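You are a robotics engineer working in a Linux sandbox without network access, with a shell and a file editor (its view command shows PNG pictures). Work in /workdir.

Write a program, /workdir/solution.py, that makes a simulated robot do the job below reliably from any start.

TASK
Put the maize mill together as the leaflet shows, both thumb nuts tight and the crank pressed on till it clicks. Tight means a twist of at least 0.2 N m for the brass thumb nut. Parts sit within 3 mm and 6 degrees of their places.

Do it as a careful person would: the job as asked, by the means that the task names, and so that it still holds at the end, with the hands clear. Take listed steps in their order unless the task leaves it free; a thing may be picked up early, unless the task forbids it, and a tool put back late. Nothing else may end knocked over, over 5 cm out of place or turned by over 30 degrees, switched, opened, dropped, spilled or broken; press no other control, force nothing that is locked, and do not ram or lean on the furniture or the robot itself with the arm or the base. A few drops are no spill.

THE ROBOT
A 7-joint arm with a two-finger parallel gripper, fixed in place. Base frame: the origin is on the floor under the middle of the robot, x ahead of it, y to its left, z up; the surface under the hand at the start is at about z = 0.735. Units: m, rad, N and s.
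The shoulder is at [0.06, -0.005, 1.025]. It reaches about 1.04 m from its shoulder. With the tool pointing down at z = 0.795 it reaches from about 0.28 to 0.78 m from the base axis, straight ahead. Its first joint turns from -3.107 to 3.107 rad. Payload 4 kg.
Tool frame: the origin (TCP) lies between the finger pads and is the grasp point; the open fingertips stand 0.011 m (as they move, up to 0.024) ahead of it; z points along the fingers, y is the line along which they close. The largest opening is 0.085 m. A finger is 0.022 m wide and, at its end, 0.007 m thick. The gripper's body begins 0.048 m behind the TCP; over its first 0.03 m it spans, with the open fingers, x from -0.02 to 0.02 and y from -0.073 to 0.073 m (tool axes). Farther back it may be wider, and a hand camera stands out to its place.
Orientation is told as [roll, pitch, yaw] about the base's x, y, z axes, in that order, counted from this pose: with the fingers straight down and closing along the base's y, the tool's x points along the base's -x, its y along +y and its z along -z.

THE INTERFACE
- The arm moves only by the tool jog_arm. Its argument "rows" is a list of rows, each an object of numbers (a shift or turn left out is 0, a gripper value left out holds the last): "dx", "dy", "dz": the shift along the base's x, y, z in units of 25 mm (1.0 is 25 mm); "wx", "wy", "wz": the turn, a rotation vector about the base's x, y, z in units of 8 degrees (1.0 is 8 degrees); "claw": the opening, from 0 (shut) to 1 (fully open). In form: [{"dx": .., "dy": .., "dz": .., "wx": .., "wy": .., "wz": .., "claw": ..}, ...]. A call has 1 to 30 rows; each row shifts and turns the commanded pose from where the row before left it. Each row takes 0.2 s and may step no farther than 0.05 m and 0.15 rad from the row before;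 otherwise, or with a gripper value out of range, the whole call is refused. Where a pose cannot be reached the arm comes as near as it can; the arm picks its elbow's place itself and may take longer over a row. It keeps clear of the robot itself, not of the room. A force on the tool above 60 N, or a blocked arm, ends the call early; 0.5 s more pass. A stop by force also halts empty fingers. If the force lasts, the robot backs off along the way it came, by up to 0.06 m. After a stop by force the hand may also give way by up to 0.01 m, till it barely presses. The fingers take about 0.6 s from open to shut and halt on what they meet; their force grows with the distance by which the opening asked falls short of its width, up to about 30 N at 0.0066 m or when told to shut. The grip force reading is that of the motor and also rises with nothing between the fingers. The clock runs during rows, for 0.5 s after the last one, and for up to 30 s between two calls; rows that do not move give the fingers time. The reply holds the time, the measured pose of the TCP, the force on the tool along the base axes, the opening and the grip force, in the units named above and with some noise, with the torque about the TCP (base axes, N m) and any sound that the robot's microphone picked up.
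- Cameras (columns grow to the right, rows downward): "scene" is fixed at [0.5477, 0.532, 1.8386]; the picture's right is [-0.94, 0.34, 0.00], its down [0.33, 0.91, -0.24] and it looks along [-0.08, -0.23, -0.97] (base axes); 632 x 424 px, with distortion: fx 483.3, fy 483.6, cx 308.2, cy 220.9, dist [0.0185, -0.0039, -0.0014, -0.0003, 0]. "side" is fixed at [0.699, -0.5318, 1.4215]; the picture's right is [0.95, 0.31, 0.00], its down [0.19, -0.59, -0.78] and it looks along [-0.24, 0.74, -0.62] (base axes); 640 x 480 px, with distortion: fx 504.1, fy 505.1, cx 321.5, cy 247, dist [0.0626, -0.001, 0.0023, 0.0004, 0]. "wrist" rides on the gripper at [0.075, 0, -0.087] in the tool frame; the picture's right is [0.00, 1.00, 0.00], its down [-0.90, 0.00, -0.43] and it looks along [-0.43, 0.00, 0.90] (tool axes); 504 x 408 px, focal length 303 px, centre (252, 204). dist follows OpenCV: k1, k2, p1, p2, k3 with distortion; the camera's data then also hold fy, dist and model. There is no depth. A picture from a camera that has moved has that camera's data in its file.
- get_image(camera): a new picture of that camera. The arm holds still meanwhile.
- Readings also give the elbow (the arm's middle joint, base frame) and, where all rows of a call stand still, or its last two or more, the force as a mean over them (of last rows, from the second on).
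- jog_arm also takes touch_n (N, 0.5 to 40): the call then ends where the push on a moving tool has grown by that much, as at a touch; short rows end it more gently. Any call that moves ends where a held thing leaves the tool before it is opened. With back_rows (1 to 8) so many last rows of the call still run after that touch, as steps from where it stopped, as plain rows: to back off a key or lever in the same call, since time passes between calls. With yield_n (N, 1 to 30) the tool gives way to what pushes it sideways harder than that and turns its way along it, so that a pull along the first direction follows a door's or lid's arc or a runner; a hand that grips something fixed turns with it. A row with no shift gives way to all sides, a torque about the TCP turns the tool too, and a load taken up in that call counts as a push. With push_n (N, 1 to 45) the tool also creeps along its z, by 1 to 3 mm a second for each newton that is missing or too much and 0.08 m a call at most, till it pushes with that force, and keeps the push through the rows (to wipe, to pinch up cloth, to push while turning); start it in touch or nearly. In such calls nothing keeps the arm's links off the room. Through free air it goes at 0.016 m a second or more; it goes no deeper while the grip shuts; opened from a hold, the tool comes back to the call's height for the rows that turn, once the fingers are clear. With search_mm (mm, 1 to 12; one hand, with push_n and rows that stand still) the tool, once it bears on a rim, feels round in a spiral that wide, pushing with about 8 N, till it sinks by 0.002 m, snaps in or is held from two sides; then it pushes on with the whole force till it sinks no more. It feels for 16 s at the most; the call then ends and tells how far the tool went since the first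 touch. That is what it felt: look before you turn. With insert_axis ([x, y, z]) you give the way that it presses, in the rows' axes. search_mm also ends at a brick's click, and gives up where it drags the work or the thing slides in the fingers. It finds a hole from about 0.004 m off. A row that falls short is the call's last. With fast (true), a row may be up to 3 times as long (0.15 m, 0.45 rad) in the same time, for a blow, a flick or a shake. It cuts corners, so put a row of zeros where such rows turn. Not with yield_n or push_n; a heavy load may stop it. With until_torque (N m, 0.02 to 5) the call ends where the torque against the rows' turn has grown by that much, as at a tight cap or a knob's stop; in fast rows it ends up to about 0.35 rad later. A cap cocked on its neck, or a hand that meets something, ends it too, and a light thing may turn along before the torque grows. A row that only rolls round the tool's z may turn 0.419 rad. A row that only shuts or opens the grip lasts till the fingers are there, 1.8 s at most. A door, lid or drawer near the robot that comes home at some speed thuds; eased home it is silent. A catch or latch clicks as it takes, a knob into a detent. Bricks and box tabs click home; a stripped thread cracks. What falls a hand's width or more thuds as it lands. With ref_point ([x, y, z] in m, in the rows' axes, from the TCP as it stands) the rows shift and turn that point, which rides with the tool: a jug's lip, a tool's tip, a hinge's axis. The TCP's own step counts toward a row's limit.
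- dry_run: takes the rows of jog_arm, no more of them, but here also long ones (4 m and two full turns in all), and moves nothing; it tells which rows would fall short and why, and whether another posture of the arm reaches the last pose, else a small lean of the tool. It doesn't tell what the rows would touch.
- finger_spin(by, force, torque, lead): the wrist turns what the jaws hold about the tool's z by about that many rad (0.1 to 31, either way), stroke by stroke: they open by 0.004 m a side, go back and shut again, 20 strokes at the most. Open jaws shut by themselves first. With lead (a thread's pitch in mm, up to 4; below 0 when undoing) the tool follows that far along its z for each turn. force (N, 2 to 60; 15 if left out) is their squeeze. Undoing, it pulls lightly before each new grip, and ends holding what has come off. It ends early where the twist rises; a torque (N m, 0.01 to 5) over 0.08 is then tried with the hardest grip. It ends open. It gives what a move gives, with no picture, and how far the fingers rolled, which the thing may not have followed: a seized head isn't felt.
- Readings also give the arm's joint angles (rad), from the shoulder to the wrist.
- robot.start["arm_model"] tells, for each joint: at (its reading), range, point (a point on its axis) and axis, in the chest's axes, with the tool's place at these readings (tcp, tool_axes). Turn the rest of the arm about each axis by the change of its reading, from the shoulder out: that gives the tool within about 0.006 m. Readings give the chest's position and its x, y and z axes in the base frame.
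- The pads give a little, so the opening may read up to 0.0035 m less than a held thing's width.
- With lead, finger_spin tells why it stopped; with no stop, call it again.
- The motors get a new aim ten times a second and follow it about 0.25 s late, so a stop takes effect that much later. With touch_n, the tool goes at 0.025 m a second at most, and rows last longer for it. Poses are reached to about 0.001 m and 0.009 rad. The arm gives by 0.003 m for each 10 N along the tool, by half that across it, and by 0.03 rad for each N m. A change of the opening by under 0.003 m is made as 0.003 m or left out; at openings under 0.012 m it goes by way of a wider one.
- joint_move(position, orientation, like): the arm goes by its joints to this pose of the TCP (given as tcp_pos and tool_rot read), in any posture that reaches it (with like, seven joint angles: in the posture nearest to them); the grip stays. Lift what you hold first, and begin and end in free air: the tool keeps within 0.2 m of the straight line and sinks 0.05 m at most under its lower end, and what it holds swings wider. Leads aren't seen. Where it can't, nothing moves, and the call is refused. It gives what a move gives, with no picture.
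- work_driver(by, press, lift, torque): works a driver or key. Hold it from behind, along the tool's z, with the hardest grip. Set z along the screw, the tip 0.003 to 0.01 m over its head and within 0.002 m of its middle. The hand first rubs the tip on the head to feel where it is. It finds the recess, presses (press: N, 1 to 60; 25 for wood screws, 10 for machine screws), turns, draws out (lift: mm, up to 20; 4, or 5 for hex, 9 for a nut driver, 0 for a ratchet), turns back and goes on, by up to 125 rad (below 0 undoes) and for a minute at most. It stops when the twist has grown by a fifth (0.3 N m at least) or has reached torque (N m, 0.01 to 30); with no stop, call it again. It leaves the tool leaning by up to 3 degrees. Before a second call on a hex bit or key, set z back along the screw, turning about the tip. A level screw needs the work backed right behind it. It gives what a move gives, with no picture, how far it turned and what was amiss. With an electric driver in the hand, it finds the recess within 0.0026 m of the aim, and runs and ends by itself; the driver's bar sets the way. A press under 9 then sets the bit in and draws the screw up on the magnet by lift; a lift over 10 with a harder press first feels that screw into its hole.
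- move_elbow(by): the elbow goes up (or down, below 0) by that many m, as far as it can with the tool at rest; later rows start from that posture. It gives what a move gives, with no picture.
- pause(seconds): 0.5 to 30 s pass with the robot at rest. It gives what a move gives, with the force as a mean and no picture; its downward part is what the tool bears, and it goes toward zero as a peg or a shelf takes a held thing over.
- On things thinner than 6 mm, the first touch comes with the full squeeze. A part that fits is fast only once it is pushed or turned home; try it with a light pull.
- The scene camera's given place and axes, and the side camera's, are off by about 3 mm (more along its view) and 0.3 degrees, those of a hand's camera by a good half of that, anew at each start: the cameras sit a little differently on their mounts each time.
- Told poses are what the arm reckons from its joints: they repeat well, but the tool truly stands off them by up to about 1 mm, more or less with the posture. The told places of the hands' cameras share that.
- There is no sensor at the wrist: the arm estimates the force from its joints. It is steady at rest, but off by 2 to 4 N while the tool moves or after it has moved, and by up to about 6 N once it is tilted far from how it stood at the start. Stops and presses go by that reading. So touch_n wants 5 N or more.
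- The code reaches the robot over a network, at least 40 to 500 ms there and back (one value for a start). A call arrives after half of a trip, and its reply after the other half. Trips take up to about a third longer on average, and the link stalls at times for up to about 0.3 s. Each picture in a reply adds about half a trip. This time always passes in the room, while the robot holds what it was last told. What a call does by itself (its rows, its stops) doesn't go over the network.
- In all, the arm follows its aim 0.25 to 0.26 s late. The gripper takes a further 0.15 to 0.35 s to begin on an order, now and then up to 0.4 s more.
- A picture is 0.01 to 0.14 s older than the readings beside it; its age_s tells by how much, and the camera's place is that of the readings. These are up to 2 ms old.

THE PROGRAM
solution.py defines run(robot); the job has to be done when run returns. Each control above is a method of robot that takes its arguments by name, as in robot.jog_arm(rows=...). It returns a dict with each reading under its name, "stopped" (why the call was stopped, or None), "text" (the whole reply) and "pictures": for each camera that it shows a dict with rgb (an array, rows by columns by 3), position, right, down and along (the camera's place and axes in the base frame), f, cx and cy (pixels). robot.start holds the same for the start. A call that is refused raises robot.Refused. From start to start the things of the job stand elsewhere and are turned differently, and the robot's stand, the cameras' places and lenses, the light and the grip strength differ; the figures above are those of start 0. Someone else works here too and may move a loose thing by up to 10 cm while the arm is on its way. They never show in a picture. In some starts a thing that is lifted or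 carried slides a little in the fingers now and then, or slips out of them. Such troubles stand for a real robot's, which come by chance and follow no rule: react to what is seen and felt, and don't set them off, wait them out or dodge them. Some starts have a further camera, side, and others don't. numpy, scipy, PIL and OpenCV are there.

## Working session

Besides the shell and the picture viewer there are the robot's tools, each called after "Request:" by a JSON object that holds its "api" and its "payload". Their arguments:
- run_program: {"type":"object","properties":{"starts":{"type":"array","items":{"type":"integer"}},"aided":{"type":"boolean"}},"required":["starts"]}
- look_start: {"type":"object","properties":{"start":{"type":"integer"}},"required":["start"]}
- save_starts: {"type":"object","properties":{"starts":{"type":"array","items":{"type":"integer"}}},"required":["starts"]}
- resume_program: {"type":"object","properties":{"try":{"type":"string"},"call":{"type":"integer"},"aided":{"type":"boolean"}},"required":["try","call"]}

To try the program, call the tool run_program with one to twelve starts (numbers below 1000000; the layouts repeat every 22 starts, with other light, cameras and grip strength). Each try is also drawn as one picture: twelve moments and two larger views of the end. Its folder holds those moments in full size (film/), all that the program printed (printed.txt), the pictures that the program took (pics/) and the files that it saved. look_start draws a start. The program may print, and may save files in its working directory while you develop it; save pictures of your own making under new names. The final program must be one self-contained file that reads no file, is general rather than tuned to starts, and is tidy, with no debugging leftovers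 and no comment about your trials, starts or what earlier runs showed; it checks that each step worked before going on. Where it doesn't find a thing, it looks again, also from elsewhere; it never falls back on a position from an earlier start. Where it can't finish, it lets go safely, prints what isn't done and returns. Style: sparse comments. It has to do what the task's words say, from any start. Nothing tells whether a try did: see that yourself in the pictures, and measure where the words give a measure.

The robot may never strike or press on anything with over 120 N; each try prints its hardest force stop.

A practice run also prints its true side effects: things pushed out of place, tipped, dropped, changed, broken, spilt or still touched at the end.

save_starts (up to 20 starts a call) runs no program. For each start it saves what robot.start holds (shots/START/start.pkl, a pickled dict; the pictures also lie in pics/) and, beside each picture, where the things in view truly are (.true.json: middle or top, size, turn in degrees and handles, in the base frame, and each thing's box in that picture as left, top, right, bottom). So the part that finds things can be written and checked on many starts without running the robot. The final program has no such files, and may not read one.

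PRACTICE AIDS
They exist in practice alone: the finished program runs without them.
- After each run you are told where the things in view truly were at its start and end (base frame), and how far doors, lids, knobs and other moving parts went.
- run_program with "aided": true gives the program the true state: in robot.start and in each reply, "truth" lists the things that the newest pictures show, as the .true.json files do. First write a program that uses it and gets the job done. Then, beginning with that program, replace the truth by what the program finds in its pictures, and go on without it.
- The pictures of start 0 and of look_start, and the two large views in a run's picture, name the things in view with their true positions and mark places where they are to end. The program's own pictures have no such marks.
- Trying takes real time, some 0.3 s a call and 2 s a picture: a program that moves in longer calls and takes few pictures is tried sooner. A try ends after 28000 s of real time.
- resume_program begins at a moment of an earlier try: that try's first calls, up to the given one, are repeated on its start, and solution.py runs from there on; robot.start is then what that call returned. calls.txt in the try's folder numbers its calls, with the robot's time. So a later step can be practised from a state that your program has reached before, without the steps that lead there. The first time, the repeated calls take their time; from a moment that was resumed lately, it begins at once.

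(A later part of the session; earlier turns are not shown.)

```bash
cd /workdir && cat src/20*.py src/25*.py
```

```text
# ---------------------------------------------------------------- the hand

MOUNT = pose([0.075, 0, -0.0874], turn(-25.5 * DEG * Y) @ turn(90 * DEG * Z))
FULL_GAP = 0.0852


def tip_reach(gap):
    """How far the fingertips stand ahead of the TCP; they advance as they close."""
    return (np.sqrt(57.15 ** 2 - (gap / MM / 2 - 5) ** 2) - 32.6) * MM


FINGER_SHAPES = {}


def finger_shape(gap):
    """What the hand hides from its camera at an opening in mm."""
    if gap not in FINGER_SHAPES:
        h, tip = gap / 2, tip_reach(gap * MM) / MM
        FINGER_SHAPES[gap] = Shape([b for s in (-1, 1) for b in (
            Block(-11.5, 11, s * (h - 0.5), s * (h + 9), tip - 38, tip + 0.7),
            Block(-9, 9, s * (h + 8), s * (h + 16), tip - 38, tip - 6),
            Block(-15, 15, s * (h + 2), s * (h + 34), tip - 70, tip - 32),
            Block(-20, 20, 0, s * 45, -70, -47))], step=50)
    return FINGER_SHAPES[gap]


class PadOutline:
    """The open finger pads' silhouette, which tells how the wrist camera truly sits."""
    LINES = [((9, 43.6, 10.5), (9, 49.6, 10.5), 8), ((8, 42.6, 10.5), (-9.4, 42.6, 10.5), 14),
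             ((-10.4, 42.6, 9.5), (-10.4, 42.6, -25.5), 30), ((9, 50.6, 9.5), (9, 50.6, 5.5), 6),
             ((-10.4, 43.4, -26.5), (-10.4, 46.1, -26.5), 5)]
    middle = MOUNT[:3, 3]

    def outline(self, eye):
        lines = [np.linspace(a, b, n) * [1, s, 1] * MM for s in (-1, 1) for a, b, n in self.LINES]
        return np.vstack(lines), np.vstack([unit(np.gradient(line, axis=0)) for line in lines])


# ---------------------------------------------------------------- the parts

TABLE, BOARD_TOP = 0.735, 0.744
ROD_X, ROD_TOP = 75, 197
BOARD = Shape([Block(-430, 430, -170, 170, -9, 0)], step=10)
BOARD_SIZE = np.ptp(BOARD.skin, axis=0)[:2]
LEAFLET_WIDTH, LEAFLET_HEIGHT, LEAFLET_LEAN = 0.42, 0.3, 30 * DEG


class Grip:
    """The tool's pose in a part's frame, the width between the pads there, and a cost."""

    def __init__(self, T, width, cost):
        self.T, self.width, self.cost = T, width, cost
        self.opening = max(width + 10 * MM, 20 * MM)

    def spun(self, angle, about=0 * X):
        return Grip(turned(self.T, turn(Z * angle), about), self.width, self.cost)


def crossing(radius, z0, z1, x, at, lean, depth):
    """A grip on a round stretch, if it touches enough: the fingers cross its axis at a height and go on by depth.

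    With a lean above 0 the camera is on the hand's lower side.
    """
    R = turn(-lean * DEG * Y) @ DOWN
    axis = np.outer(steps(z0, z1, 0.5) - at, R[2])
    touch = ((np.abs(axis[:, 0]) < 11) & (np.abs(axis[:, 2] - depth + 19) < 19)).sum() / 2
    p = np.array([x, 0, at]) * MM - R[:, 2] * (tip_reach(2 * radius * MM) - depth * MM)
    return [Grip(pose(p, R), 2 * radius * MM, 25 / touch)] if touch > 5 else []


def across(radius, z0, z1, lows, leans, depths=(12,), x=0):
    """Grips for a standing part, with the fingertips ending at a height in lows."""
    return [grip for low, lean, depth in itertools.product(lows, leans, depths) for grip in crossing(
        radius, z0, z1, x, low + depth * np.cos(lean * DEG) + 11 * abs(np.sin(lean * DEG)), lean, depth)]


def beside(radius, z0, z1, heights, past, leans, x=0):
    """Grips for a lying part, with the fingertips ending so far past its axis."""
    return [grip for at, lean in itertools.product(heights, leans) for grip in crossing(
        radius, z0, z1, x, at, lean, (past - 11 * abs(np.cos(lean * DEG))) / abs(np.sin(lean * DEG)))]


def either_way(least, most):
    return sorted({side * lean for lean in range(least, most + 1, 15) for side in (-1, 1)})


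def pinch(radius, height, flare, width, depth=17):
    """Grips on a flaring wall at its rim."""
    grips = []
    for flip, lean in itertools.product((0, np.pi), either_way(0, 30)):
        R = turn(-flare * DEG * X) @ DOWN @ turn(flip * Z) @ turn(lean * DEG * Y)
        p = np.array([0, radius, height]) * MM - R[:, 2] * (tip_reach(width * MM) - depth * MM)
        grips.append(Grip(pose(p, R), width * MM, 1 + abs(lean) / 10))
    return grips


def all_round(grips, x=0):
    return [g.spun(a, X * x * MM) for g in grips for a in np.arange(0, 360, 15) * DEG]


def arms(root, half_width, thickness):
    return [s for side in (-1, 1) for s in (
        Block(side * root, side * (ROD_X - 5.8), -half_width, half_width, 0, thickness),
        tube(5.5, 12.85, 0, thickness, side * ROD_X))]


class Kind:
    """A sort of part.

    period: the turn about its axis after which it looks the same (0: it is round).
    seat, mouth: the heights over the board of its underside when in place, and when it first meets its guide.
    grips: to fit it with; spare: further ones, only to move it to a better place with.
    looks: its colour, and how much of it shows that colour.
    lying, leaning: the tilts at which it lies on its side, and leans on the board's edge.
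    """

    def __init__(self, name, shape, period, seat=0, mouth=0, grips=(), spare=(), looks=None, lying=(), leaning=(),
                 flips=False):
        self.name, self.shape, self.period, self.flips = name, shape, period, flips
        self.seat, self.mouth, self.grips, self.spare = seat * MM, mouth * MM, grips, spare
        self.colour, self.coloured = looks
        self.lying, self.leaning = lying, leaning
        self.height = shape.skin[:, 2].max()


def pillar(name, height, seat, lows, leans):
    body = Lathe([(5.05, 0), (9.8, 0), (10.9, 0.7), (10.9, height - 0.7), (9.8, height), (5.05, height)])
    return Kind(name, Shape([body]), 0, seat, ROD_TOP, across(10.9, 0, height, lows, leans),
                across(10.9, 0, height, (height - 36, height - 22), either_way(0, 45))
                + beside(10.9, 0, height, (height / 2, height - 16), 8.4, either_way(30, 90)),
                looks=('pale', 0.1), lying=(90,), flips=True)


FOOT = Kind('foot', Shape([Block(-99.6, 99.6, -54.6, 54.6, 0, 15.8), tube(35.3, 39, 15.7, 20.6)] + [
    Lathe([(0, 5), (4.6, 5), (4.6, 180.4), (3.9, 180.4), (3.9, 195.5), (3.1, ROD_TOP), (0, ROD_TOP)], x)
    for x in (-ROD_X, ROD_X)]), np.pi, looks=('green', 0.7))
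CUP = Kind('cup', Shape([Lathe([(0, 0), (30.85, 0), (39.8, 48), (40.8, 48), (40.8, 51), (37.45, 51), (28.95, 4),
                                (0, 4)])]), 0, 16.5, 21, pinch(38.3, 51, 10.5, 5), looks=('pale', 0.5), leaning=(15,))
SHORT = pillar('short pillar', 62.3, 16.5, (26, 34), (46, 52))
CHAMBER = Kind('chamber', Shape(
    arms(26.5, 10.7, 9.6) + [Block(s * 7, s * 22, -3.1, 3.1, 0, 8.3) for s in (-1, 1)] + [
        Lathe([(21.1, 0), (29.95, 0), (29.95, 28), (25.7, 28), (25.7, 8.35), (21.1, 8.35)]), tube(5.3, 9.7, 0, 10.2)],
    [Block(-6.4, 6.4, s * 22, s * 32, 20, 40) for s in (-1, 1)]), np.pi, 79, ROD_TOP,
    all_round(across(30, 0, 28, (3,), either_way(0, 30))), all_round(across(30, 0, 28, (6, 13), either_way(0, 45))),
    looks=('green', 0.6), leaning=(12, -12))
LUGS = Shape([Block(-4.6, 4.6, s * 21, s * 29.3, 9.8, 17) for s in (-1, 1)], step=1)
RING = Kind('ring', Shape([Lathe([(16.7, 0), (23.5, 0), (23.5, 29.8), (19.45, 29.8)])] + LUGS.solids), np.pi, 89, 107,
            all_round(across(23.5, 0, 30, (20.5,), (0, -8, 8), (4,))),
            all_round(across(23.5, 0, 30, (3, 10), either_way(0, 45)) + beside(23.5, 0, 30, (15, 28), 10, either_way(45, 90))),
            looks=('dark', 0.5), lying=(90, -90), leaning=(15, -15))
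SPINDLE = Kind('spindle', Shape([Lathe([(0, 0), (4.85, 0), (4.85, 10.3), (9.3, 10.3), (9.3, 13.8), (4.85, 13.8),
                                        (4.85, 136), (3.9, 138), (0, 138)])]), 0, 79, 89,
               across(5, 14, 138, (90,), either_way(0, 30)) + beside(5, 14, 138, (75,), 5, (35, 45, 55)),
               beside(5, 14, 138, (65,), 5, either_way(45, 135)), looks=('pale', 0.05), lying=(92,))
HOLDER = Kind('holder', Shape([Block(-16, 16, -16, 16, 0, 10)]), np.pi / 2, looks=('dark', 0.1))
STAND = Kind('spindle in its holder', Shape(SPINDLE.shape.solids + HOLDER.shape.solids), np.pi / 2, looks=('dark', 0.1))
CONE = Kind('cone', Shape([Lathe([(5.3, 0), (14.95, 0), (11.1, 23.6), (9, 23.6), (9, 49.5), (5.3, 49.5)])]), 0, 93, 217,
            across(10.5, 25, 50, (28, 31), (35, 42, 48)),
            across(10.5, 25, 50, (26,), either_way(0, 45)) + beside(10.5, 25, 50, (33, 38), 7.5, either_way(30, 120)),
            looks=('dark', 0.5), lying=(97,))
HOPPER = Kind('hopper', Shape([Lathe([(25.1, 0), (28.8, 0), (28.8, 18.7), (52.1, 56.1), (51.9, 56.5), (49.2, 56.5),
                                      (25.1, 18.7)])]), 0, 107, 119, pinch(50.2, 56.5, 32.2, 5),
              looks=('pale', 0.3), leaning=(10,))
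LONG = pillar('long pillar', 82.3, 89, (46, 56), (*either_way(0, 30), 46))
BRIDGE = Kind('bridge', Shape(arms(6.4, 8.7, 9.9) + [tube(5.5, 13.6, 0, 22)]), np.pi, 171, 217,
              all_round(across(13.2, 0, 22, (3,), either_way(0, 30))),
              all_round(across(13.2, 0, 22, (6, 12), either_way(0, 45)) + beside(13.2, 0, 22, (18, 23), 10, either_way(30, 105))),
              looks=('green', 0.6), lying=(90, -90))
NUT = Kind('nut', Shape([tube(4.05, 13.6, 0, 14.1)]), 0, 181, ROD_TOP, across(13.6, 0, 14, (2.5,), (0,)),
           across(13.6, 0, 14, (2.5, 5), either_way(0, 45), (2, 8)) + beside(13.6, 0, 14, (7,), 10, either_way(45, 90)),
           looks=('brass', 0.4), lying=(90,), leaning=(25, 50), flips=True)
KNOB_X = 81.8
CRANK = Kind('crank', Shape([
    Lathe([(5.8, 0), (12.6, 0), (12.6, 17.7), (0, 17.7), (0, 14), (5.8, 14)]), Block(8, 88.9, -6.2, 6.2, 0.2, 7.8),
    Lathe([(0, 7.8), (8.5, 7.8), (11.4, 13), (11.4, 37.6), (8, 41.8), (0, 41.8)], KNOB_X)], crease=0.03), 2 * np.pi, 203, 217,
    all_round(across(12.8, 0, 17.7, (2,), either_way(0, 15))),
    all_round(across(11.4, 13, 37.6, (12,), either_way(0, 45), x=KNOB_X)
              + beside(11.4, 13, 37.6, (22, 28), 8.9, either_way(30, 120), KNOB_X), KNOB_X)
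    + all_round(across(12.8, 0, 17.7, (2,), either_way(30, 45)) + beside(12.8, 0, 17.7, (20,), 10, either_way(60, 105))),
    looks=('green', 0.4), lying=(90.5, -90.5))

# The leaflet's order, each with the side of the mill that it goes to.
ORDER = [(CUP, 0), (SHORT, -1), (SHORT, 1), (CHAMBER, 0), (RING, 0), (SPINDLE, 0), (CONE, 0), (HOPPER, 0),
         (LONG, -1), (LONG, 1), (BRIDGE, 0), (NUT, -1), (NUT, 1), (CRANK, 0)]
```

```bash
cd /workdir && cat src/30*.py src/35*.py
```

```text
# ---------------------------------------------------------------- pictures and fits

def sample(image, uv, how=cv2.INTER_LINEAR):
    uv = np.asarray(uv, np.float32)
    flat = uv.reshape(-1, 2)
    padded = np.zeros((-(-len(flat) // 256) * 256 or 256, 2), np.float32)
    padded[:len(flat)] = flat
    out = cv2.remap(image, padded.reshape(-1, 256, 2), None, how)
    return out.reshape(len(padded), -1)[:len(flat)].reshape(uv.shape[:-1] + image.shape[2:])


def edge_field(image, blur):
    """Per pixel: edge contrast times the unit vector of twice the edge's normal angle."""
    smooth = cv2.GaussianBlur(image, (0, 0), blur)
    gx, gy = (cv2.Scharr(smooth, cv2.CV_32F, *d, scale=1 / 32) for d in ((1, 0), (0, 1)))
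    xx, yy, xy = ((a * b).mean(2) for a, b in ((gx, gx), (gy, gy), (gx, gy)))
    light = cv2.GaussianBlur(image.mean(2), (0, 0), 5) + 25
    return np.dstack([xx - yy, 2 * xy]) / (np.sqrt(xx + yy + 1e-3) * light)[..., None]


class View:
    """A picture with its camera's pose; for the wrist camera also the tool's pose and opening."""
    FAINT = 0.03

    def __init__(self, picture, gap=None):
        self.rgb = np.asarray(picture['rgb'])
        told = np.array([picture[k] for k in ('right', 'down', 'along')], float).T
        self.camera = pose(picture['position'], Rotation.from_matrix(told).as_matrix())
        self.tool, self.gap, self.load = None, gap, []
        self.f = np.array([picture['f'], picture.get('fy', picture['f'])], float)
        self.centre = np.array([picture['cx'], picture['cy']], float) - 0.5
        self.dist = np.array(picture.get('dist', np.zeros(5)), float)
        self.size = np.array(self.rgb.shape[1::-1])
        self.field = edge_field(self.rgb.astype(np.float32), 0.7)
        self.kept = {}

    @property
    def eye(self):
        return self.camera[:3, 3]

    def from_camera(self, camera, tool):
        other = copy.copy(self)
        other.camera, other.tool = camera, tool
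        return other

    def holding(self, shape, hold):
        other = copy.copy(self)
        other.load = [(shape, self.tool @ hold)]
        return other

    def in_tool_frame(self):
        return self.from_camera(inv(self.tool) @ self.camera, np.eye(4))

    def project(self, P):
        Q = (np.asarray(P) - self.eye) @ self.camera[:3, :3]
        xy = Q[..., :2] / np.maximum(Q[..., 2:], 1e-3)
        if self.dist.any():
            k1, k2, p1, p2, _ = self.dist
            x, y = np.clip(xy[..., 0], -2, 2), np.clip(xy[..., 1], -2, 2)
            rr = x * x + y * y
            k = 1 + rr * (k1 + k2 * rr)
            xy = np.stack([x * k + 2 * p1 * x * y + p2 * (rr + 2 * x * x),
                           y * k + 2 * p2 * x * y + p1 * (rr + 2 * y * y)], -1)
        return xy * self.f + self.centre

    def within(self, uv, margin=3):
        return ((uv > margin) & (uv < self.size - 1 - margin)).all(-1)

    def clear(self):
        """1 where the picture shows the room, 0 on the hand and the border."""
        if 'clear' not in self.kept:
            mask = np.zeros(self.rgb.shape[:2], np.float32)
            mask[2:-2, 2:-2] = 1
            for block in finger_shape(round(self.gap / MM)).solids if self.tool is not None else ():
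                corners = put(self.tool, list(itertools.product(*zip(block.lo - MM, block.hi + MM))))
                cv2.fillConvexPoly(mask, cv2.convexHull(np.int32(np.clip(self.project(corners), -5000, 5000))), 0)
            self.kept['clear'] = mask
        return self.kept['clear']

    def seen(self, shape, T, others=(), hand=True):
        """The shape's outline at pose T, less what the hand and other things hide."""
        P, D = shape.outline(put(inv(T), self.eye))
        W = put(T, P)
        keep = self.within(self.project(W))
        if hand and self.tool is not None:
            others = [*others, *self.load, (finger_shape(round(self.gap / MM)), self.tool)]
        for other, U in others:
            back = inv(U)
            keep[keep] = ~other.hides(put(back, W[keep]), put(back, self.eye), 0.3 * MM)
        return P[keep], D[keep]

    def normals(self, W, D):
        uv = self.project(W)
        d = unit(self.project(W + 1e-4 * D) - uv)
        n = np.stack([-d[..., 1], d[..., 0]], -1)
        return uv, n, np.stack([n[..., 0] ** 2 - n[..., 1] ** 2, 2 * n[..., 0] * n[..., 1]], -1)

    def nearest_edges(self, W, D, reach):
        """For each outline point: its normal, the offset to the likeliest edge, that edge's weight."""
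        uv, n, double = self.normals(W, D)
        step = 0.5 if reach < 2 else 1.0
        d = step * np.arange(-int(2.5 * reach / step) - 1, int(2.5 * reach / step) + 2)
        s = (sample(self.field, uv[:, None] + d[:, None] * n[:, None], cv2.INTER_CUBIC) * double[:, None]).sum(2)
        s = np.maximum(s, 0)
        left, mid, right = s[:, :-2], s[:, 1:-1], s[:, 2:]
        at = d[1:-1] + step * 0.5 * (right - left) / np.maximum(2 * mid - left - right, 1e-9)
        weight = np.where((mid > left) & (mid >= right),
                          mid ** 2 / (mid ** 2 + self.FAINT ** 2) * np.exp(-0.5 * np.minimum((at / reach) ** 2, 50)), 0)
        best = np.arange(len(uv)), weight.argmax(1)
        return n, np.where(weight[best] > 0, at[best], 0), weight[best]


def pixel_slopes(view, W, n, about):
    """How far points move along their image normals per shift and per turn about a point."""
    R = view.camera[:3, :3]
    Q = (W - view.eye) @ R
    g = (np.c_[n, -(n * Q[:, :2]).sum(1) / Q[:, 2]] * view.f[0] / Q[:, 2:]) @ R.T
    return np.c_[g, np.cross(W - about, g)]


class Fit:
    def __init__(self, T, score, scores, count, spread):
        self.T, self.score, self.scores, self.count, self.spread = T, score, scores, count, spread


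def fit(shape, T0, views, loose, others=(), reaches=(3, 2, 1.3, 1), about=None, frame=None, start=None, hand=True):
    """Moves the shape till its outline lies on the pictures' edges.

    loose: how far it may stray from T0 along and about the axes of frame (mm and degrees),
    turning about its own point `about`.
    """
    about = shape.middle if about is None else about
    axes = np.kron(np.eye(2), np.eye(3) if frame is None else frame)
    prior = axes @ np.diag((np.array(loose) * np.repeat([MM, DEG], 3) + 1e-7) ** -2.0) @ axes.T
    T = T0 if start is None else start
    H = prior
    for k, reach in enumerate(reaches):
        if k % 2 == 0:
            outlines = [(v, *v.seen(shape, T, others, hand)) for v in views]
        for _ in range(3):
            centre = put(T, about)
            strayed = np.r_[centre - put(T0, about), turn_of(T[:3, :3] @ T0[:3, :3].T)]
            H, g, weights = prior.copy(), -prior @ strayed, []
            for view, P, D in outlines:
                if len(P) < 8:
                    weights.append(np.zeros(0))
                    continue
                W = put(T, P)
                n, offset, weight = view.nearest_edges(W, D @ T[:3, :3].T, reach)
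                J = pixel_slopes(view, W, n, centre)
                weights.append(weight)
                Jw = J.T * (weight / (2 * reach) ** 2)
                H += Jw @ J
                g += Jw @ offset
            move = np.linalg.solve(H, g)
            T = shifted(turned(T, turn(move[3:]), centre), move[:3])
    count = sum(len(w) for w in weights)
    return Fit(T, sum(w.sum() for w in weights) / (count + 10), [w.mean() if len(w) else np.nan for w in weights],
               count, np.linalg.inv(H))


# ---------------------------------------------------------------- finding things

class Map:
    """A level grid onto which pictures are laid; its columns run along the frame's x."""

    def __init__(self, frame, half_x, half_y, cell):
        self.frame, self.cell = frame, cell
        self.size = np.ceil(np.array([half_x, half_y]) / cell / 4).astype(int) * 8

    def place(self, column, row, z):
        xy = (np.stack([column, row], -1) - (self.size - 1) / 2) * self.cell
        return put(self.frame, np.concatenate([xy, 0 * xy[..., :1]], -1)) * [1, 1, 0] + z * Z

    def lay(self, view, image, z):
        """The image as if all of it lay at height z, and where it has something to show."""
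        coarse = np.meshgrid(*(np.arange(-4.5, n + 8, 8) for n in self.size))
        uv = np.clip(view.project(self.place(*coarse, z)), -2000, 3000).astype(np.float32)
        uv = cv2.resize(uv, None, fx=8, fy=8)[8:-8, 8:-8]
        return cv2.remap(image, uv, None, cv2.INTER_LINEAR), cv2.remap(view.clear(), uv, None, cv2.INTER_NEAREST)

    def rise(self, views, shade, z, cap):
        """The mean gradient over the views of a colour measure, its size limited to cap."""
        total, count = 0, 0.5
        for view in views:
            laid, shown = self.lay(view, shade(view.rgb.astype(np.float32) + 8), z)
            shown = cv2.erode(shown, np.ones((5, 5)))
            laid = cv2.GaussianBlur(laid, (0, 0), 1)
            g = np.dstack([cv2.Scharr(laid, cv2.CV_32F, *d, scale=1 / 32) for d in ((1, 0), (0, 1))])
            total += g * (shown / np.sqrt((g * g).sum(2) + cap ** 2))[..., None]
            count += shown
        return total / np.sqrt(count)[..., None]

    def match(self, field, P, V):
        """For each cell: the sum over points P (from that cell) of the field along their vectors V."""
        at = P[:, :2] / self.cell
        half = np.ceil(np.abs(at).max(0)).astype(int) + 1
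        kernel = np.zeros((2, 2 * half[1] + 1, 2 * half[0] + 1), np.float32)
        low = np.floor(at).astype(int)
        for corner in itertools.product((0, 1), (0, 1)):
            column, row = (low + corner + half).T
            for k in (0, 1):
                np.add.at(kernel[k], (row, column), V[:, k] * (1 - np.abs(low + corner - at)).prod(1))
        return sum(cv2.filter2D(np.ascontiguousarray(field[..., k]), -1, kernel[k], borderType=cv2.BORDER_CONSTANT)
                   for k in (0, 1))

    def best(self, field, P, V, yaws, z):
        """The level pose at which points with vectors match the field best."""
        found = []
        for yaw in yaws:
            R = turn(Z * yaw)
            _, score, _, cell = cv2.minMaxLoc(self.match(field, P @ R.T, V @ R.T))
            found.append((score, pose(self.place(*cell, z), self.frame[:3, :3] @ R)))
        return max(found, key=lambda f: f[0])[1]


def find_board(views):
    """The board is yellower than the table. Its y points away from the robot."""
    grid = Map(pose(0.3 * X), 0.85, 1.05, 6 * MM)
    field = grid.rise(views, lambda c: np.clip(c[..., 1] / c[..., 0], 0, 1) * (c[..., 2] < 0.8 * c[..., 1] + 8),
                      BOARD_TOP, 0.006)
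    top = BOARD.edge[:, 2] > -MM / 10
    P, V = BOARD.edge[top], np.cross(Z, BOARD.along[top])
    V = -V * np.sign((P * V).sum(1))[:, None]
    T = grid.best(field, P, V, np.arange(0, 180, 1.5) * DEG, BOARD_TOP)
    return T if T[:3, 1] @ T[:3, 3] > 0 else T @ pose(R=turn(Z * np.pi))


def find_leaflet(views, board):
    """By its white lower edge behind the board; the pose's z runs up the sheet."""
    grid = Map(board @ pose(0.26 * Y), 0.75, 0.14, 3 * MM)
    field = grid.rise(views, lambda c: np.clip(c[..., 2] / c[..., 0], 0, 1), TABLE, 0.025)
    P = np.linspace(-X, X, 100) * LEAFLET_WIDTH / 2
    return grid.best(field, P, Y + 0 * P, np.arange(-25, 25, 1.0) * DEG, TABLE) @ pose(R=turn(-LEAFLET_LEAN * X))


def greenness(rgb):
    c = cv2.GaussianBlur(rgb.astype(np.float32), (0, 0), 0.6) + 4
    return np.clip((c[..., 1] / c[..., 0] - 1) / 0.12, 0, 1) * np.clip((c[..., 1] / c[..., 2] - 0.98) / 0.06, 0, 1)


def colour_match(kind, T, views):
    """From 0 to 1: how much of the part has its kind's colour, against the wood round it."""
    skin, middle = kind.shape.skin, put(T, kind.shape.middle)
    P = put(T, skin[::len(skin) // 200 + 1])
    around = middle + np.array([level(a) for a in steps(0, 2 * np.pi, 0.2)]) * (kind.shape.radius + 15 * MM)
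    shares = []
    for view in views:
        own, wood = (sample(view.rgb, uv[sample(view.clear(), uv) > 0.9]) + 6.0
                     for uv in (view.project(P), view.project(around)))
        wood = wood[(wood[:, 0] > wood[:, 1]) & (wood[:, 1] > 1.1 * wood[:, 2])]
        if len(own) > len(P) / 2 and len(wood) > 5:
            r, g, b = (own / np.median(wood, axis=0)).T
            shares.append(np.mean({'green': own[:, 1] > 1.05 * own[:, 0], 'brass': b < 0.75 * g, 'dark': g < 0.5,
                                   'pale': (b > 1.3 * r) & (own[:, 1] < 1.1 * own[:, 0])}[kind.colour]))
    return min(np.mean(shares) / kind.coloured, 1) if shares else 0.5


def resting(shape, R):
    """The pose in which the shape, turned by R, rests with its middle over the origin."""
    return pose(-(R @ shape.middle) * [1, 1, 0] - Z * (shape.skin @ R[2]).min(), R)


class Search:
    """Looks for shapes over a stretch of the table, by how well all views agree on their edges."""
    LAYER = 3 * MM

    def __init__(self, views, frame, half_x, half_y, green):
        self.grid, self.views, self.layers = Map(frame, half_x, half_y, (3 if green else 1.6) * MM), views, {}
        self.fields = []
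        for view in views:
            field = edge_field(np.dstack([100 * greenness(view.rgb)] * 2), 1) if green else view.field
            size = np.linalg.norm(field, axis=2, keepdims=True)
            pixels = self.grid.cell * view.f[0] / (view.eye[2] - BOARD_TOP)
            field = cv2.GaussianBlur(field * size / (size ** 2 + 0.05 ** 2), (0, 0), 0.6 * pixels)
            c, s = level(-2 * heading(frame[:3, :3].T @ view.camera[:3, 0]))[:2]
            self.fields.append(field @ np.array([[c, -s], [-s, -c]], np.float32))

    def layer(self, k):
        if k not in self.layers:
            laid = [self.grid.lay(v, f, TABLE + k * self.LAYER) for v, f in zip(self.views, self.fields)]
            self.layers[k] = (sum(f * shown[..., None] for f, shown in laid)
                              / (sum(shown for _, shown in laid) + 0.7)[..., None]).astype(np.float16)
        return self.layers[k].astype(np.float32)

    def peaks(self, shape, rest, yaws, floors, count):
        """The likeliest poses; floors gives each height that it may rest at with the cells where it may."""
        P, D = shape.outline(put(inv(rest), Z))
        P, D = put(rest, P), D @ rest[:3, :3].T
        flat = np.abs(D[:, 2]) < 0.75
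        P, angle = P[flat], np.arctan2(D[flat, 0], -D[flat, 1])
        k = np.round(P[:, 2] / self.LAYER).astype(int)
        main = [n for n in np.argsort(-np.bincount(k))[:3] if (k == n).mean() > 0.1]
        scores, poses = [], []
        for yaw, (floor, allowed) in itertools.product(yaws, floors):
            R, V = turn(Z * yaw), np.c_[np.cos(2 * (angle + yaw)), np.sin(2 * (angle + yaw))]
            base = round((floor - TABLE) / self.LAYER)
            scores.append(allowed * sum(self.grid.match(self.layer(base + n), P[k == n] @ R.T, V[k == n]) for n in main))
            poses.append((floor, pose(R=self.grid.frame[:3, :3] @ R) @ rest))
        which, score = np.argmax(scores, axis=0), np.max(scores, axis=0)
        found = []
        for _ in range(count):
            _, top, _, cell = cv2.minMaxLoc(score)
            if top <= 0:
                break
            floor, T = poses[which[cell[::-1]]]
            found.append((top / np.isin(k, main).sum(), shifted(T, self.grid.place(*cell, floor))))
            cv2.circle(score, cell, int(max(0.4 * shape.radius, 0.012) / self.grid.cell), 0, -1)
        return found


def off_board(board, P):
    return (np.abs(put(inv(board), P)[..., :2]) - BOARD_SIZE / 2).max(-1)


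def over_wood(board, P):
    """How far points are clear of the board and the table."""
    return np.minimum(np.maximum(off_board(board, P), P[..., 2] - BOARD_TOP), P[..., 2] - TABLE)


def floor_under(board, P):
    return np.where(off_board(board, P) < 0, BOARD_TOP, TABLE)


def flattened(kind, T, board):
    """The nearest pose in which the part stands or lies flat."""
    R = T[:3, :3] @ turn(X * np.pi * (kind.flips and T[2, 2] < 0))
    angle = min(np.abs([0, *kind.lying]) * DEG, key=lambda a: abs(tilt(R) - a))
    R = swing(R[:, 2], level(heading(R[:, 2])) * np.sin(angle) + Z * np.cos(angle)) @ R
    if angle and kind.period:
        R = swing(R[:, 0], unit(np.cross(Z, R[:, 2])) * np.sign(np.cross(Z, R[:, 2]) @ R[:, 0])) @ R
    middle = put(T, kind.shape.middle)
    return shifted(resting(kind.shape, R), [*middle[:2], floor_under(board, middle)])


def locate(kind, T, views, board, others=(), wide=False):
    """The likeliest pose of a loose part near T. Its score counts how well the part could rest so."""
    shape, centre = kind.shape, put(T, kind.shape.middle)
    reaches = (6, 4, 3, 2, 1.3, 1)
    free = fit(shape, T, views, [4, 4, 3, 5, 5, 6], others, reaches)
    if wide and 0.3 < free.score < 0.7:
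        tried = [fit(shape, turned(T, turn(12 * DEG * level(a)), centre), views, [5, 5, 5, 12, 12, 10], others, reaches[1:5])
                 for a in steps(0, 2 * np.pi, 1.5)]
        free = fit(shape, max([free, *tried], key=lambda f: f.score).T, views, [3, 3, 3, 8, 8, 8], others, reaches[3:])
    fits = [free] + [fit(shape, flattened(kind, U, board), views, [3, 3, 0.7, 0.2, 0.2, 5], others, reaches[2:])
                     for U in (free.T, T)[:1 + wide]]
    for found in fits:
        gap = over_wood(board, put(found.T, shape.skin)).min() / MM
        found.score -= 0.04 * (found is free) + 0.02 * max(-gap - 2, min(gap - 2, 4), 0)
    return max(fits, key=lambda f: f.score)


def by_lugs(T, views):
    """The ring's pose, turned to where its lugs are seen."""
    return max((fit(LUGS, T @ pose(R=turn(Z * a)), views, [0, 0, 0, 0, 0, 1.5], [(RING.shape, T @ pose(R=turn(Z * a)))], (1.3,))
                for a in np.arange(0, 180, 4) * DEG), key=lambda f: f.score).T


def overlap(kind, T, other, U):
    if norm(put(T, kind.shape.middle) - put(U, other.shape.middle)) > kind.shape.radius + other.shape.radius:
        return False
    gaps = cKDTree(put(U, other.shape.skin)).query(put(T, kind.shape.skin))[0]
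    return (gaps < 3 * MM).mean() > 0.06


def find_parts(views, wanted, board, leaflet, known):
    """Finds parts of the wanted kinds, apart from the known ones. Gives (kind, pose) for each one found."""
    searches = {green: Search(views, board, 0.58, 0.3, green) for green in {k.colour == 'green' for k in wanted}}
    pool = []

    def propose(kind, tilts, taken):
        search = searches[kind.colour == 'green']
        cells = search.grid.place(*np.meshgrid(*(np.arange(n) for n in search.grid.size)), TABLE)
        sheet = put(inv(leaflet), cells)
        free = (np.abs(sheet[..., 0]) > LEAFLET_WIDTH / 2) | (sheet[..., 2] < 0)
        if taken:
            skins = cKDTree(np.vstack([put(U, k.shape.skin)[:, :2] for k, U in taken]))
            free &= skins.query(cells[..., :2], distance_upper_bound=0.006)[0] > 0.005
        beyond = off_board(board, cells)
        floors = [(BOARD_TOP, free & (beyond < 0.02)), (TABLE, free & (beyond > -0.01))]
        for angle in tilts:
            period = 2 * np.pi if angle and not (kind.flips and angle == 90) else np.pi if angle else kind.period
            yaws = np.arange(0, period, min(0.009 / kind.shape.radius, 0.5)) if period else [0]
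            rest = resting(kind.shape, turn(angle * DEG * X))
            for agreement, T in search.peaks(kind.shape, rest, yaws, floors, wanted.count(kind) + 4):
                if colour_match(kind, T, views) < 0.15 or any(overlap(kind, T, k, U) for k, U in taken):
                    continue
                found = locate(kind, T, views, board, wide=True)
                colour = colour_match(kind, found.T, views)
                pool.append((kind, found.T, found.score + 0.3 * (colour - 1) + 0.2 * (agreement - 0.3)))
                note('     cand', kind.name, angle, agreement, found.score, colour, put(found.T, kind.shape.middle) / MM, tilt(found.T) / DEG)  #D

    def choose(least):
        chosen = []
        for kind, T, merit in sorted(pool, key=lambda c: -c[2]):
            if (merit > least and sum(k is kind for k, _ in chosen) < wanted.count(kind)
                    and not any(overlap(kind, T, k, U) or overlap(k, U, kind, T) for k, U in [*chosen, *known])):
                chosen.append((kind, T))
                if least < 0.6: note('found', kind.name, merit, put(T, kind.shape.middle), tilt(T) / DEG)  #D
        return chosen

    kinds = list(dict.fromkeys(wanted))
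    for kind in kinds:
        propose(kind, [0], known)
    sure = choose(0.62)
    for kind in kinds:
        if sum(k is kind for k, _ in sure) < wanted.count(kind) or kind is CRANK:
            propose(kind, kind.lying + kind.leaning, known + [(k, U) for k, U in sure if k is not CRANK])
    return choose(0.4)
```

```bash
cd /workdir && cat src/40*.py src/50*.py
```

```text
# ---------------------------------------------------------------- the arm

def tool_pose(reply):
    return pose(reply['tcp_pos'], Rotation.from_euler('xyz', reply['tool_rot']).as_matrix() @ DOWN)


class Reach:
    """What the arm can do with its elbow up."""

    def __init__(self, start):
        model = start['arm_model']
        chest = pose(start['chest position'], np.array(start['chest axes']).T)
        self.shoulder, elbow, wrist = put(chest, model['point'])[[1, 3, 5]]
        self.upper, self.fore = norm(elbow - self.shoulder), norm(wrist - elbow)
        self.hand = norm(put(chest, model['tcp']) - wrist)
        self.limit = np.array(model['range'])[:, 1]
        self.near, self.far = (norm(self.upper * X + self.fore * level(a)) for a in (self.limit[3] - 0.02, 0.3))

    def wrist(self, T):
        return T[:3, 3] - self.hand * T[:3, 2] - self.shoulder

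    def joints(self, T):
        w = self.wrist(T)
        d = np.clip(norm(w), self.near, self.far)
        bend = np.arccos((d * d - self.upper ** 2 - self.fore ** 2) / (2 * self.upper * self.fore))
        lift = np.arccos(w[2] / norm(w)) - np.arcsin(self.fore * np.sin(bend) / d)
        M = (turn(Z * heading(w)) @ turn(Y * (lift + bend))).T @ T[:3, :3] @ turn(Z * np.pi)
        q5, q6, q7 = -heading(M[:, 2]), np.arccos(np.clip(M[2, 2], -1, 1)), -np.arctan2(M[2, 1], -M[2, 0])
        if abs(q5) > 2.0:
            q5, q6, q7 = wrap(q5 + np.pi), -q6, wrap(q7 + np.pi)
        return np.array([heading(w), lift, 0, bend, q5, q6, q7])

    def strain(self, T):
        """A cost that rises towards the limits, and is infinite beyond them."""
        d, q = norm(self.wrist(T)), self.joints(T)
        spare = np.array([(d - self.near) / 0.03, (self.far - d) / 0.02, (self.limit[5] - 0.08 - abs(q[5])) / 0.15,
                          (self.limit[6] - 0.2 - abs(q[6])) / 0.35])
        if spare.min() < 0:
            return np.inf
        return 2 * np.exp(-spare).sum() + np.exp(-max(q[5], 0) / 0.3) + 0.5 * (q[4] / 1.5) ** 2

    def drawn_in(self, T):
        """The pose, moved to or from the shoulder's axis as far as the arm's length asks."""
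        w = self.wrist(T)
        least, most = (np.sqrt(max(d * d - w[2] ** 2, 0.15 ** 2)) for d in (self.near, self.far))
        r = norm(w[:2])
        return shifted(T, level(heading(w)) * (np.clip(r, least, most) - r))

    def attitude(self, T, q7):
        """The tool's lean and twist, as seen from the shoulder and unwound like the last joint."""
        R = turn(-Z * heading(T[:3, 3] - self.shoulder)) @ T[:3, :3]
        lean = swing(-Z, R[:, 2])
        twist = heading((lean.T @ R @ DOWN)[:, 0])
        return np.r_[turn_of(lean)[:2], q7 - np.pi + wrap(twist - q7 + np.pi)]

    def between(self, A, q7, B):
        """Poses from A to B that keep the last joint off its stop."""
        a, b = self.attitude(A, q7), self.attitude(B, self.joints(B)[6])
        n = int(max(norm(B[:3, 3] - A[:3, 3]) / 0.025, norm(b - a) / 0.2)) + 1
        path = []
        for t in np.linspace(0, 1, n + 1):
            p, c = A[:3, 3] + t * (B[:3, 3] - A[:3, 3]), a + t * (b - a)
            path.append(pose(p, turn(Z * heading(p - self.shoulder)) @ turn(c * [1, 1, 0]) @ turn(Z * c[2]) @ DOWN))
        return path


class Arm:
    """The robot's controls. Rows count from the commanded pose, which is kept in aim."""

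    def __init__(self, robot):
        self.robot, self.reach, self.mount = robot, Reach(robot.start), MOUNT
        self.offset = np.zeros(3)  # between the readings and the places told with the pictures
        self.clicked = False
        self.read(robot.start)
        self.aim = self.at

    def read(self, reply):
        self.reply, self.at = reply, shifted(tool_pose(reply), self.offset)
        self.gap, self.q = reply['finger_gap'], np.array(reply['joint angles'])
        self.force = np.array(reply.get('mean force', reply['force']))
        self.clicked |= bool(re.search(r'heard:.*(snap|click)', reply['text']))

    def call(self, control, **arguments):
        """A control that moves the arm by itself."""
        self.read(getattr(self.robot, control)(**arguments))
        self.aim = self.at
        note(control, {k: v for k, v in arguments.items() if k != 'rows'}, self.force, self.gap / MM, [l for l in self.reply['text'].split('\n') if not l.startswith(('clock', 'tcp', 'tool_r', 'force', 'mean f', 'finger_g', 'joint', 'elbow', 'chest'))])  #D
        return self.reply['stopped'] or ''

    def jog(self, path, step=0.04, rest=0, **how):
        """Runs through the poses; tells whether it got to the end."""
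        rows, ends, a = [], [], self.aim
        for b in path:
            shift, spin = b[:3, 3] - a[:3, 3], turn_of(b[:3, :3] @ a[:3, :3].T)
            n = int(max(norm(shift) / step, norm(spin) / 0.14) * 0.999) + 1
            row = np.r_[shift / 0.025, spin / (8 * DEG)] / n
            rows += [dict(zip(('dx', 'dy', 'dz', 'wx', 'wy', 'wz'), row.round(6).tolist()))] * n
            ends += [pose(a[:3, 3] + shift * t, turn(spin * t) @ a[:3, :3]) for t in np.arange(1, n + 1) / n]
            a = b
        rows, ends = rows + [{}] * rest, ends + [a] * rest
        for i in range(0, len(rows), 30):
            self.read(self.robot.jog_arm(rows=rows[i:i + 30], **how))
            self.aim = ends[i:i + 30][-1]
            if self.reply['stopped'] or 'out of reach' in self.reply['text']:
                note('  halted', (self.reply['stopped'] or 'reach')[:50], self.force, self.q, (self.at - self.aim)[:3, 3] / MM)  #D
                self.aim = self.at
                return False
        if 'push_n' in how or 'yield_n' in how:
            self.aim = self.at
        return True

    def settle(self, T, point=0 * X, within=0.5 * MM):
        """In free air: brings the measured pose to T, above all a point given in the tool's frame."""
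        for k in range(4):
            spin = turn_of(T[:3, :3] @ self.at[:3, :3].T)
            off = put(T, point) - put(self.at, point)
            askew = k < 2 and norm(spin) > 0.007
            if not askew and norm(off * [1, 1, 0.5]) < within:
                break
            goal = shifted(self.aim, off if norm(off) > MM else 0.7 * off)
            if not self.jog([turned(goal, turn(spin), put(goal, point)) if askew else goal], 0.01):
                raise Trouble('the arm was stopped while lining up')
        note('  settled', k, off / MM, spin * 1000)  #D

    def open(self, gap):
        self.read(self.robot.jog_arm(rows=[{'claw': float(np.clip(gap / FULL_GAP, 0, 1))}]))

    def look(self):
        view = View(self.robot.get_image(camera='wrist')['pictures']['wrist'], self.gap)
        view.id = len(LOG) - 1  #D
        self.at = view.camera @ inv(MOUNT)
        self.offset += 0.6 * (self.at[:3, 3] - self.reply['tcp_pos'] - self.offset)
        return view.from_camera(self.at @ self.mount, self.at)

    def calibrate(self, views):
        """Finds how the camera sits on the hand, from the open fingers in these views."""
        found = fit(PadOutline(), np.eye(4), [v.from_camera(MOUNT, None) for v in views], [2, 2, 2, 0.15, 0.15, 0.15],
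                    reaches=(6, 4, 3, 2, 1.3, 1))
        note('mount', found.score, found.T[:3, 3] / MM, turn_of(found.T[:3, :3]) / DEG)  #D
        self.mount = inv(found.T) @ MOUNT
        return [v.from_camera(v.tool @ self.mount, v.tool) for v in views]


# ---------------------------------------------------------------- room to move

BACK_OFF, MOST_LEAN = 0.03, 63
SPINS = [pose(R=turn(Z * a)) for a in np.arange(0, 360, 15) * DEG]


def hand_blocks(gap):
    h, tip = gap / MM / 2, tip_reach(gap) / MM
    wide = max(64, h + 32)
    return [b for s in (-1, 1) for b in (
        Block(-11, 11, s * h, s * (h + 8), tip - 38, tip), Block(-9, 9, s * (h + 7), s * (h + 14), tip - 38, tip - 6),
        Block(-18, 18, s * h, s * (h + 32), tip - 70, tip - 37))] + [
        Block(-20, 20, -wide, wide, -100, -48), Block(-38, 38, -40, 40, -130, -76), Block(-58, -35, -16, 16, -118, -78),
        Block(35, 98, -15, 15, -128, -76), Block(38, 86, -50, 50, -168, -128), Block(-48, 48, -48, 48, -360, -130)]


def backed(T, by=BACK_OFF):
    return T @ pose(-Z * by)


class Thing:
    def __init__(self, kind, T):
        self.kind, self.T, self.fitted = kind, T, False

    @property
    def skin(self):
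        return put(self.T, self.kind.shape.skin)

    @property
    def middle(self):
        return put(self.T, self.kind.shape.middle)

    def poses(self):
        """The poses in which it looks as it does."""
        spins = SPINS[:1] if self.kind.period else SPINS
        flips = [np.eye(4)] + [pose(Z * self.kind.height, turn(X * np.pi))] * self.kind.flips
        return [self.T @ flip @ spin for flip in flips for spin in spins]


class Plan:
    """A thing, a grip, the thing's pose where it is taken and where it is let go, and their cost."""

    def __init__(self, thing, grip, source, place, cost):
        self.thing, self.grip, self.source, self.place, self.cost = thing, grip, source, place, cost


class World:
    """What stands where, and which ways are clear."""
    WALL = 0.32  # from the board's middle
    CELL, BESIDE, ABOVE = 0.005, 0.02, 0.015

    def __init__(self, reach, board, leaflet):
        self.reach, self.board, self.leaflet, self.things = reach, board, leaflet, []
        sheet = Block(-LEAFLET_WIDTH / 2 / MM - 15, LEAFLET_WIDTH / 2 / MM + 15, -15, -14, 0, LEAFLET_HEIGHT / MM + 10)
        rim = np.vstack([P for P, _ in BOARD.solids[0].edges(4 * MM)])
        self.fixed = np.vstack([put(leaflet, sheet.skin(0.012)), put(board, rim[rim[:, 2] > -MM / 10])])

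    def cloud(self, but=None):
        return np.vstack([self.fixed] + [t.skin for t in self.things if t is not but])

    def shapes(self, but=None):
        return [(t.kind.shape, t.T) for t in self.things if t is not but]

    def past_wall(self, P):
        return put(inv(self.board), P)[..., 1] - self.WALL

    def crowding(self, poses, gap, cloud):
        """A cost that rises as the hand comes near things, and is infinite if it would touch one."""
        lo, hi = (np.array(v) for v in zip(*[(b.lo, b.hi) for b in hand_blocks(gap)]))
        corners = np.where(np.array(list(itertools.product((0, 1), repeat=3)))[:, None], lo, hi)
        least = np.ones(len(lo))
        for T in poses:
            W = put(T, corners)
            least = np.minimum(least, np.minimum(W[..., 2] - floor_under(self.board, W), -self.past_wall(W)).min(0))
            Q = put(inv(T), cloud[((cloud > W.min((0, 1)) - 0.015) & (cloud < W.max((0, 1)) + 0.015)).all(1)])
            Q = Q[((Q > lo.min(0) - 0.015) & (Q < hi.max(0) + 0.015)).all(1), None]
            d = np.maximum(np.maximum(lo - Q, Q - hi), 0)
            least = np.minimum(least, np.sqrt((d * d).sum(2).min(0, initial=1)))
            if least.min() < MM:
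                return np.inf
        return np.exp(-least / (6 * MM)).sum()

    def access(self, kind, P, grip, rise, cloud, limit):
        """The cost of taking or leaving a part at P, which has to rise by so much to come free."""
        T, own = P @ grip.T, put(P, kind.shape.skin)
        lean = (np.pi - tilt(T)) / DEG
        if lean > MOST_LEAN:
            return np.inf
        cost = (lean / 40) ** 1.5 / 2 + sum(self.reach.strain(U) for U in (T, shifted(T, rise * Z), backed(T))) / 3
        way_out = [T, backed(T, BACK_OFF / 2)] + [shifted(backed(T), z * Z) for z in np.arange(0, 0.21, 0.02)]
        for poses, gap, points, weight in (
                ([T], grip.width + 5 * MM, own, 0), (way_out, grip.opening, np.vstack([cloud, own]), 1),
                ([shifted(T, z * Z) for z in np.arange(0, rise + 0.01, 0.015)], grip.width, cloud, 0.5)):
            crowding = self.crowding(poses, gap, points) if cost < limit else np.inf
            if crowding == np.inf:
                return np.inf
            cost += weight * crowding
        return cost

    def plan(self, thing, grips, places, rise):
        """The cheapest way to bring the thing to one of the places; its cost is infinite if there is none."""
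        cloud, sources, best = self.cloud(thing), thing.poses(), Plan(thing, None, None, None, np.inf)

        def cheapest(grip, poses, rise, limit):
            found, poses = None, [P for P in poses if np.pi - tilt(P @ grip.T) < MOST_LEAN * DEG]
            for P in sorted(poses, key=lambda P: self.reach.strain(P @ grip.T)) if limit > 0 else ():
                cost = self.access(thing.kind, P, grip, rise, cloud, limit)
                if cost < limit:
                    limit, found = cost, P
            return limit, found

        for grip in sorted(grips, key=lambda g: g.cost):
            taking, source = cheapest(grip, sources, 0.03, best.cost - grip.cost - 1)
            if source is not None:
                leaving, place = cheapest(grip, places, rise, best.cost - grip.cost - taking)
                if place is not None:
                    best = Plan(thing, grip, source, place, grip.cost + taking + leaving)
        return best

    def heights(self, but=None):
        """A function that gives the lowest safe height over points."""
        def cell(P):
            return tuple(np.clip((P[:, :2] + 1.2) / self.CELL, 0, 479).astype(int).T)

        cloud, top = self.cloud(but), np.full((480, 480), BOARD_TOP, np.float32)
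        np.maximum.at(top, cell(cloud), cloud[:, 2])
        top = cv2.dilate(top, cv2.getStructuringElement(cv2.MORPH_ELLIPSE, (2 * round(self.BESIDE / self.CELL) + 1,) * 2))
        return lambda P: top[cell(P)] + self.ABOVE

    def cleared(self, T, body, heights):
        """The pose, raised and drawn in until the body (points in the tool's frame) is well clear."""
        for _ in range(4):
            T = shifted(T, -self.board[:3, 1] * max(self.past_wall(put(T, body)).max(), 0))
            P = put(T, body)
            T = self.reach.drawn_in(shifted(T, Z * max((heights(P) - P[:, 2]).max(), 0)))
        return T

    def route(self, A, q7, B, body, heights):
        """From over A to over B, no higher than what lies between asks."""
        path = self.reach.between(A, q7, B)
        z = np.array([self.cleared(T, body, heights)[2, 3] for T in path])
        z = np.maximum(z, np.maximum(np.r_[z[1:], z[-1]], np.r_[z[0], z[:-1]]) - self.ABOVE / 2)
        z = np.minimum(np.maximum.accumulate(z), np.maximum.accumulate(z[::-1])[::-1])
        return [self.cleared(shifted(T, Z * (h - T[2, 3])), body, heights) for T, h in zip(path, z)]
```

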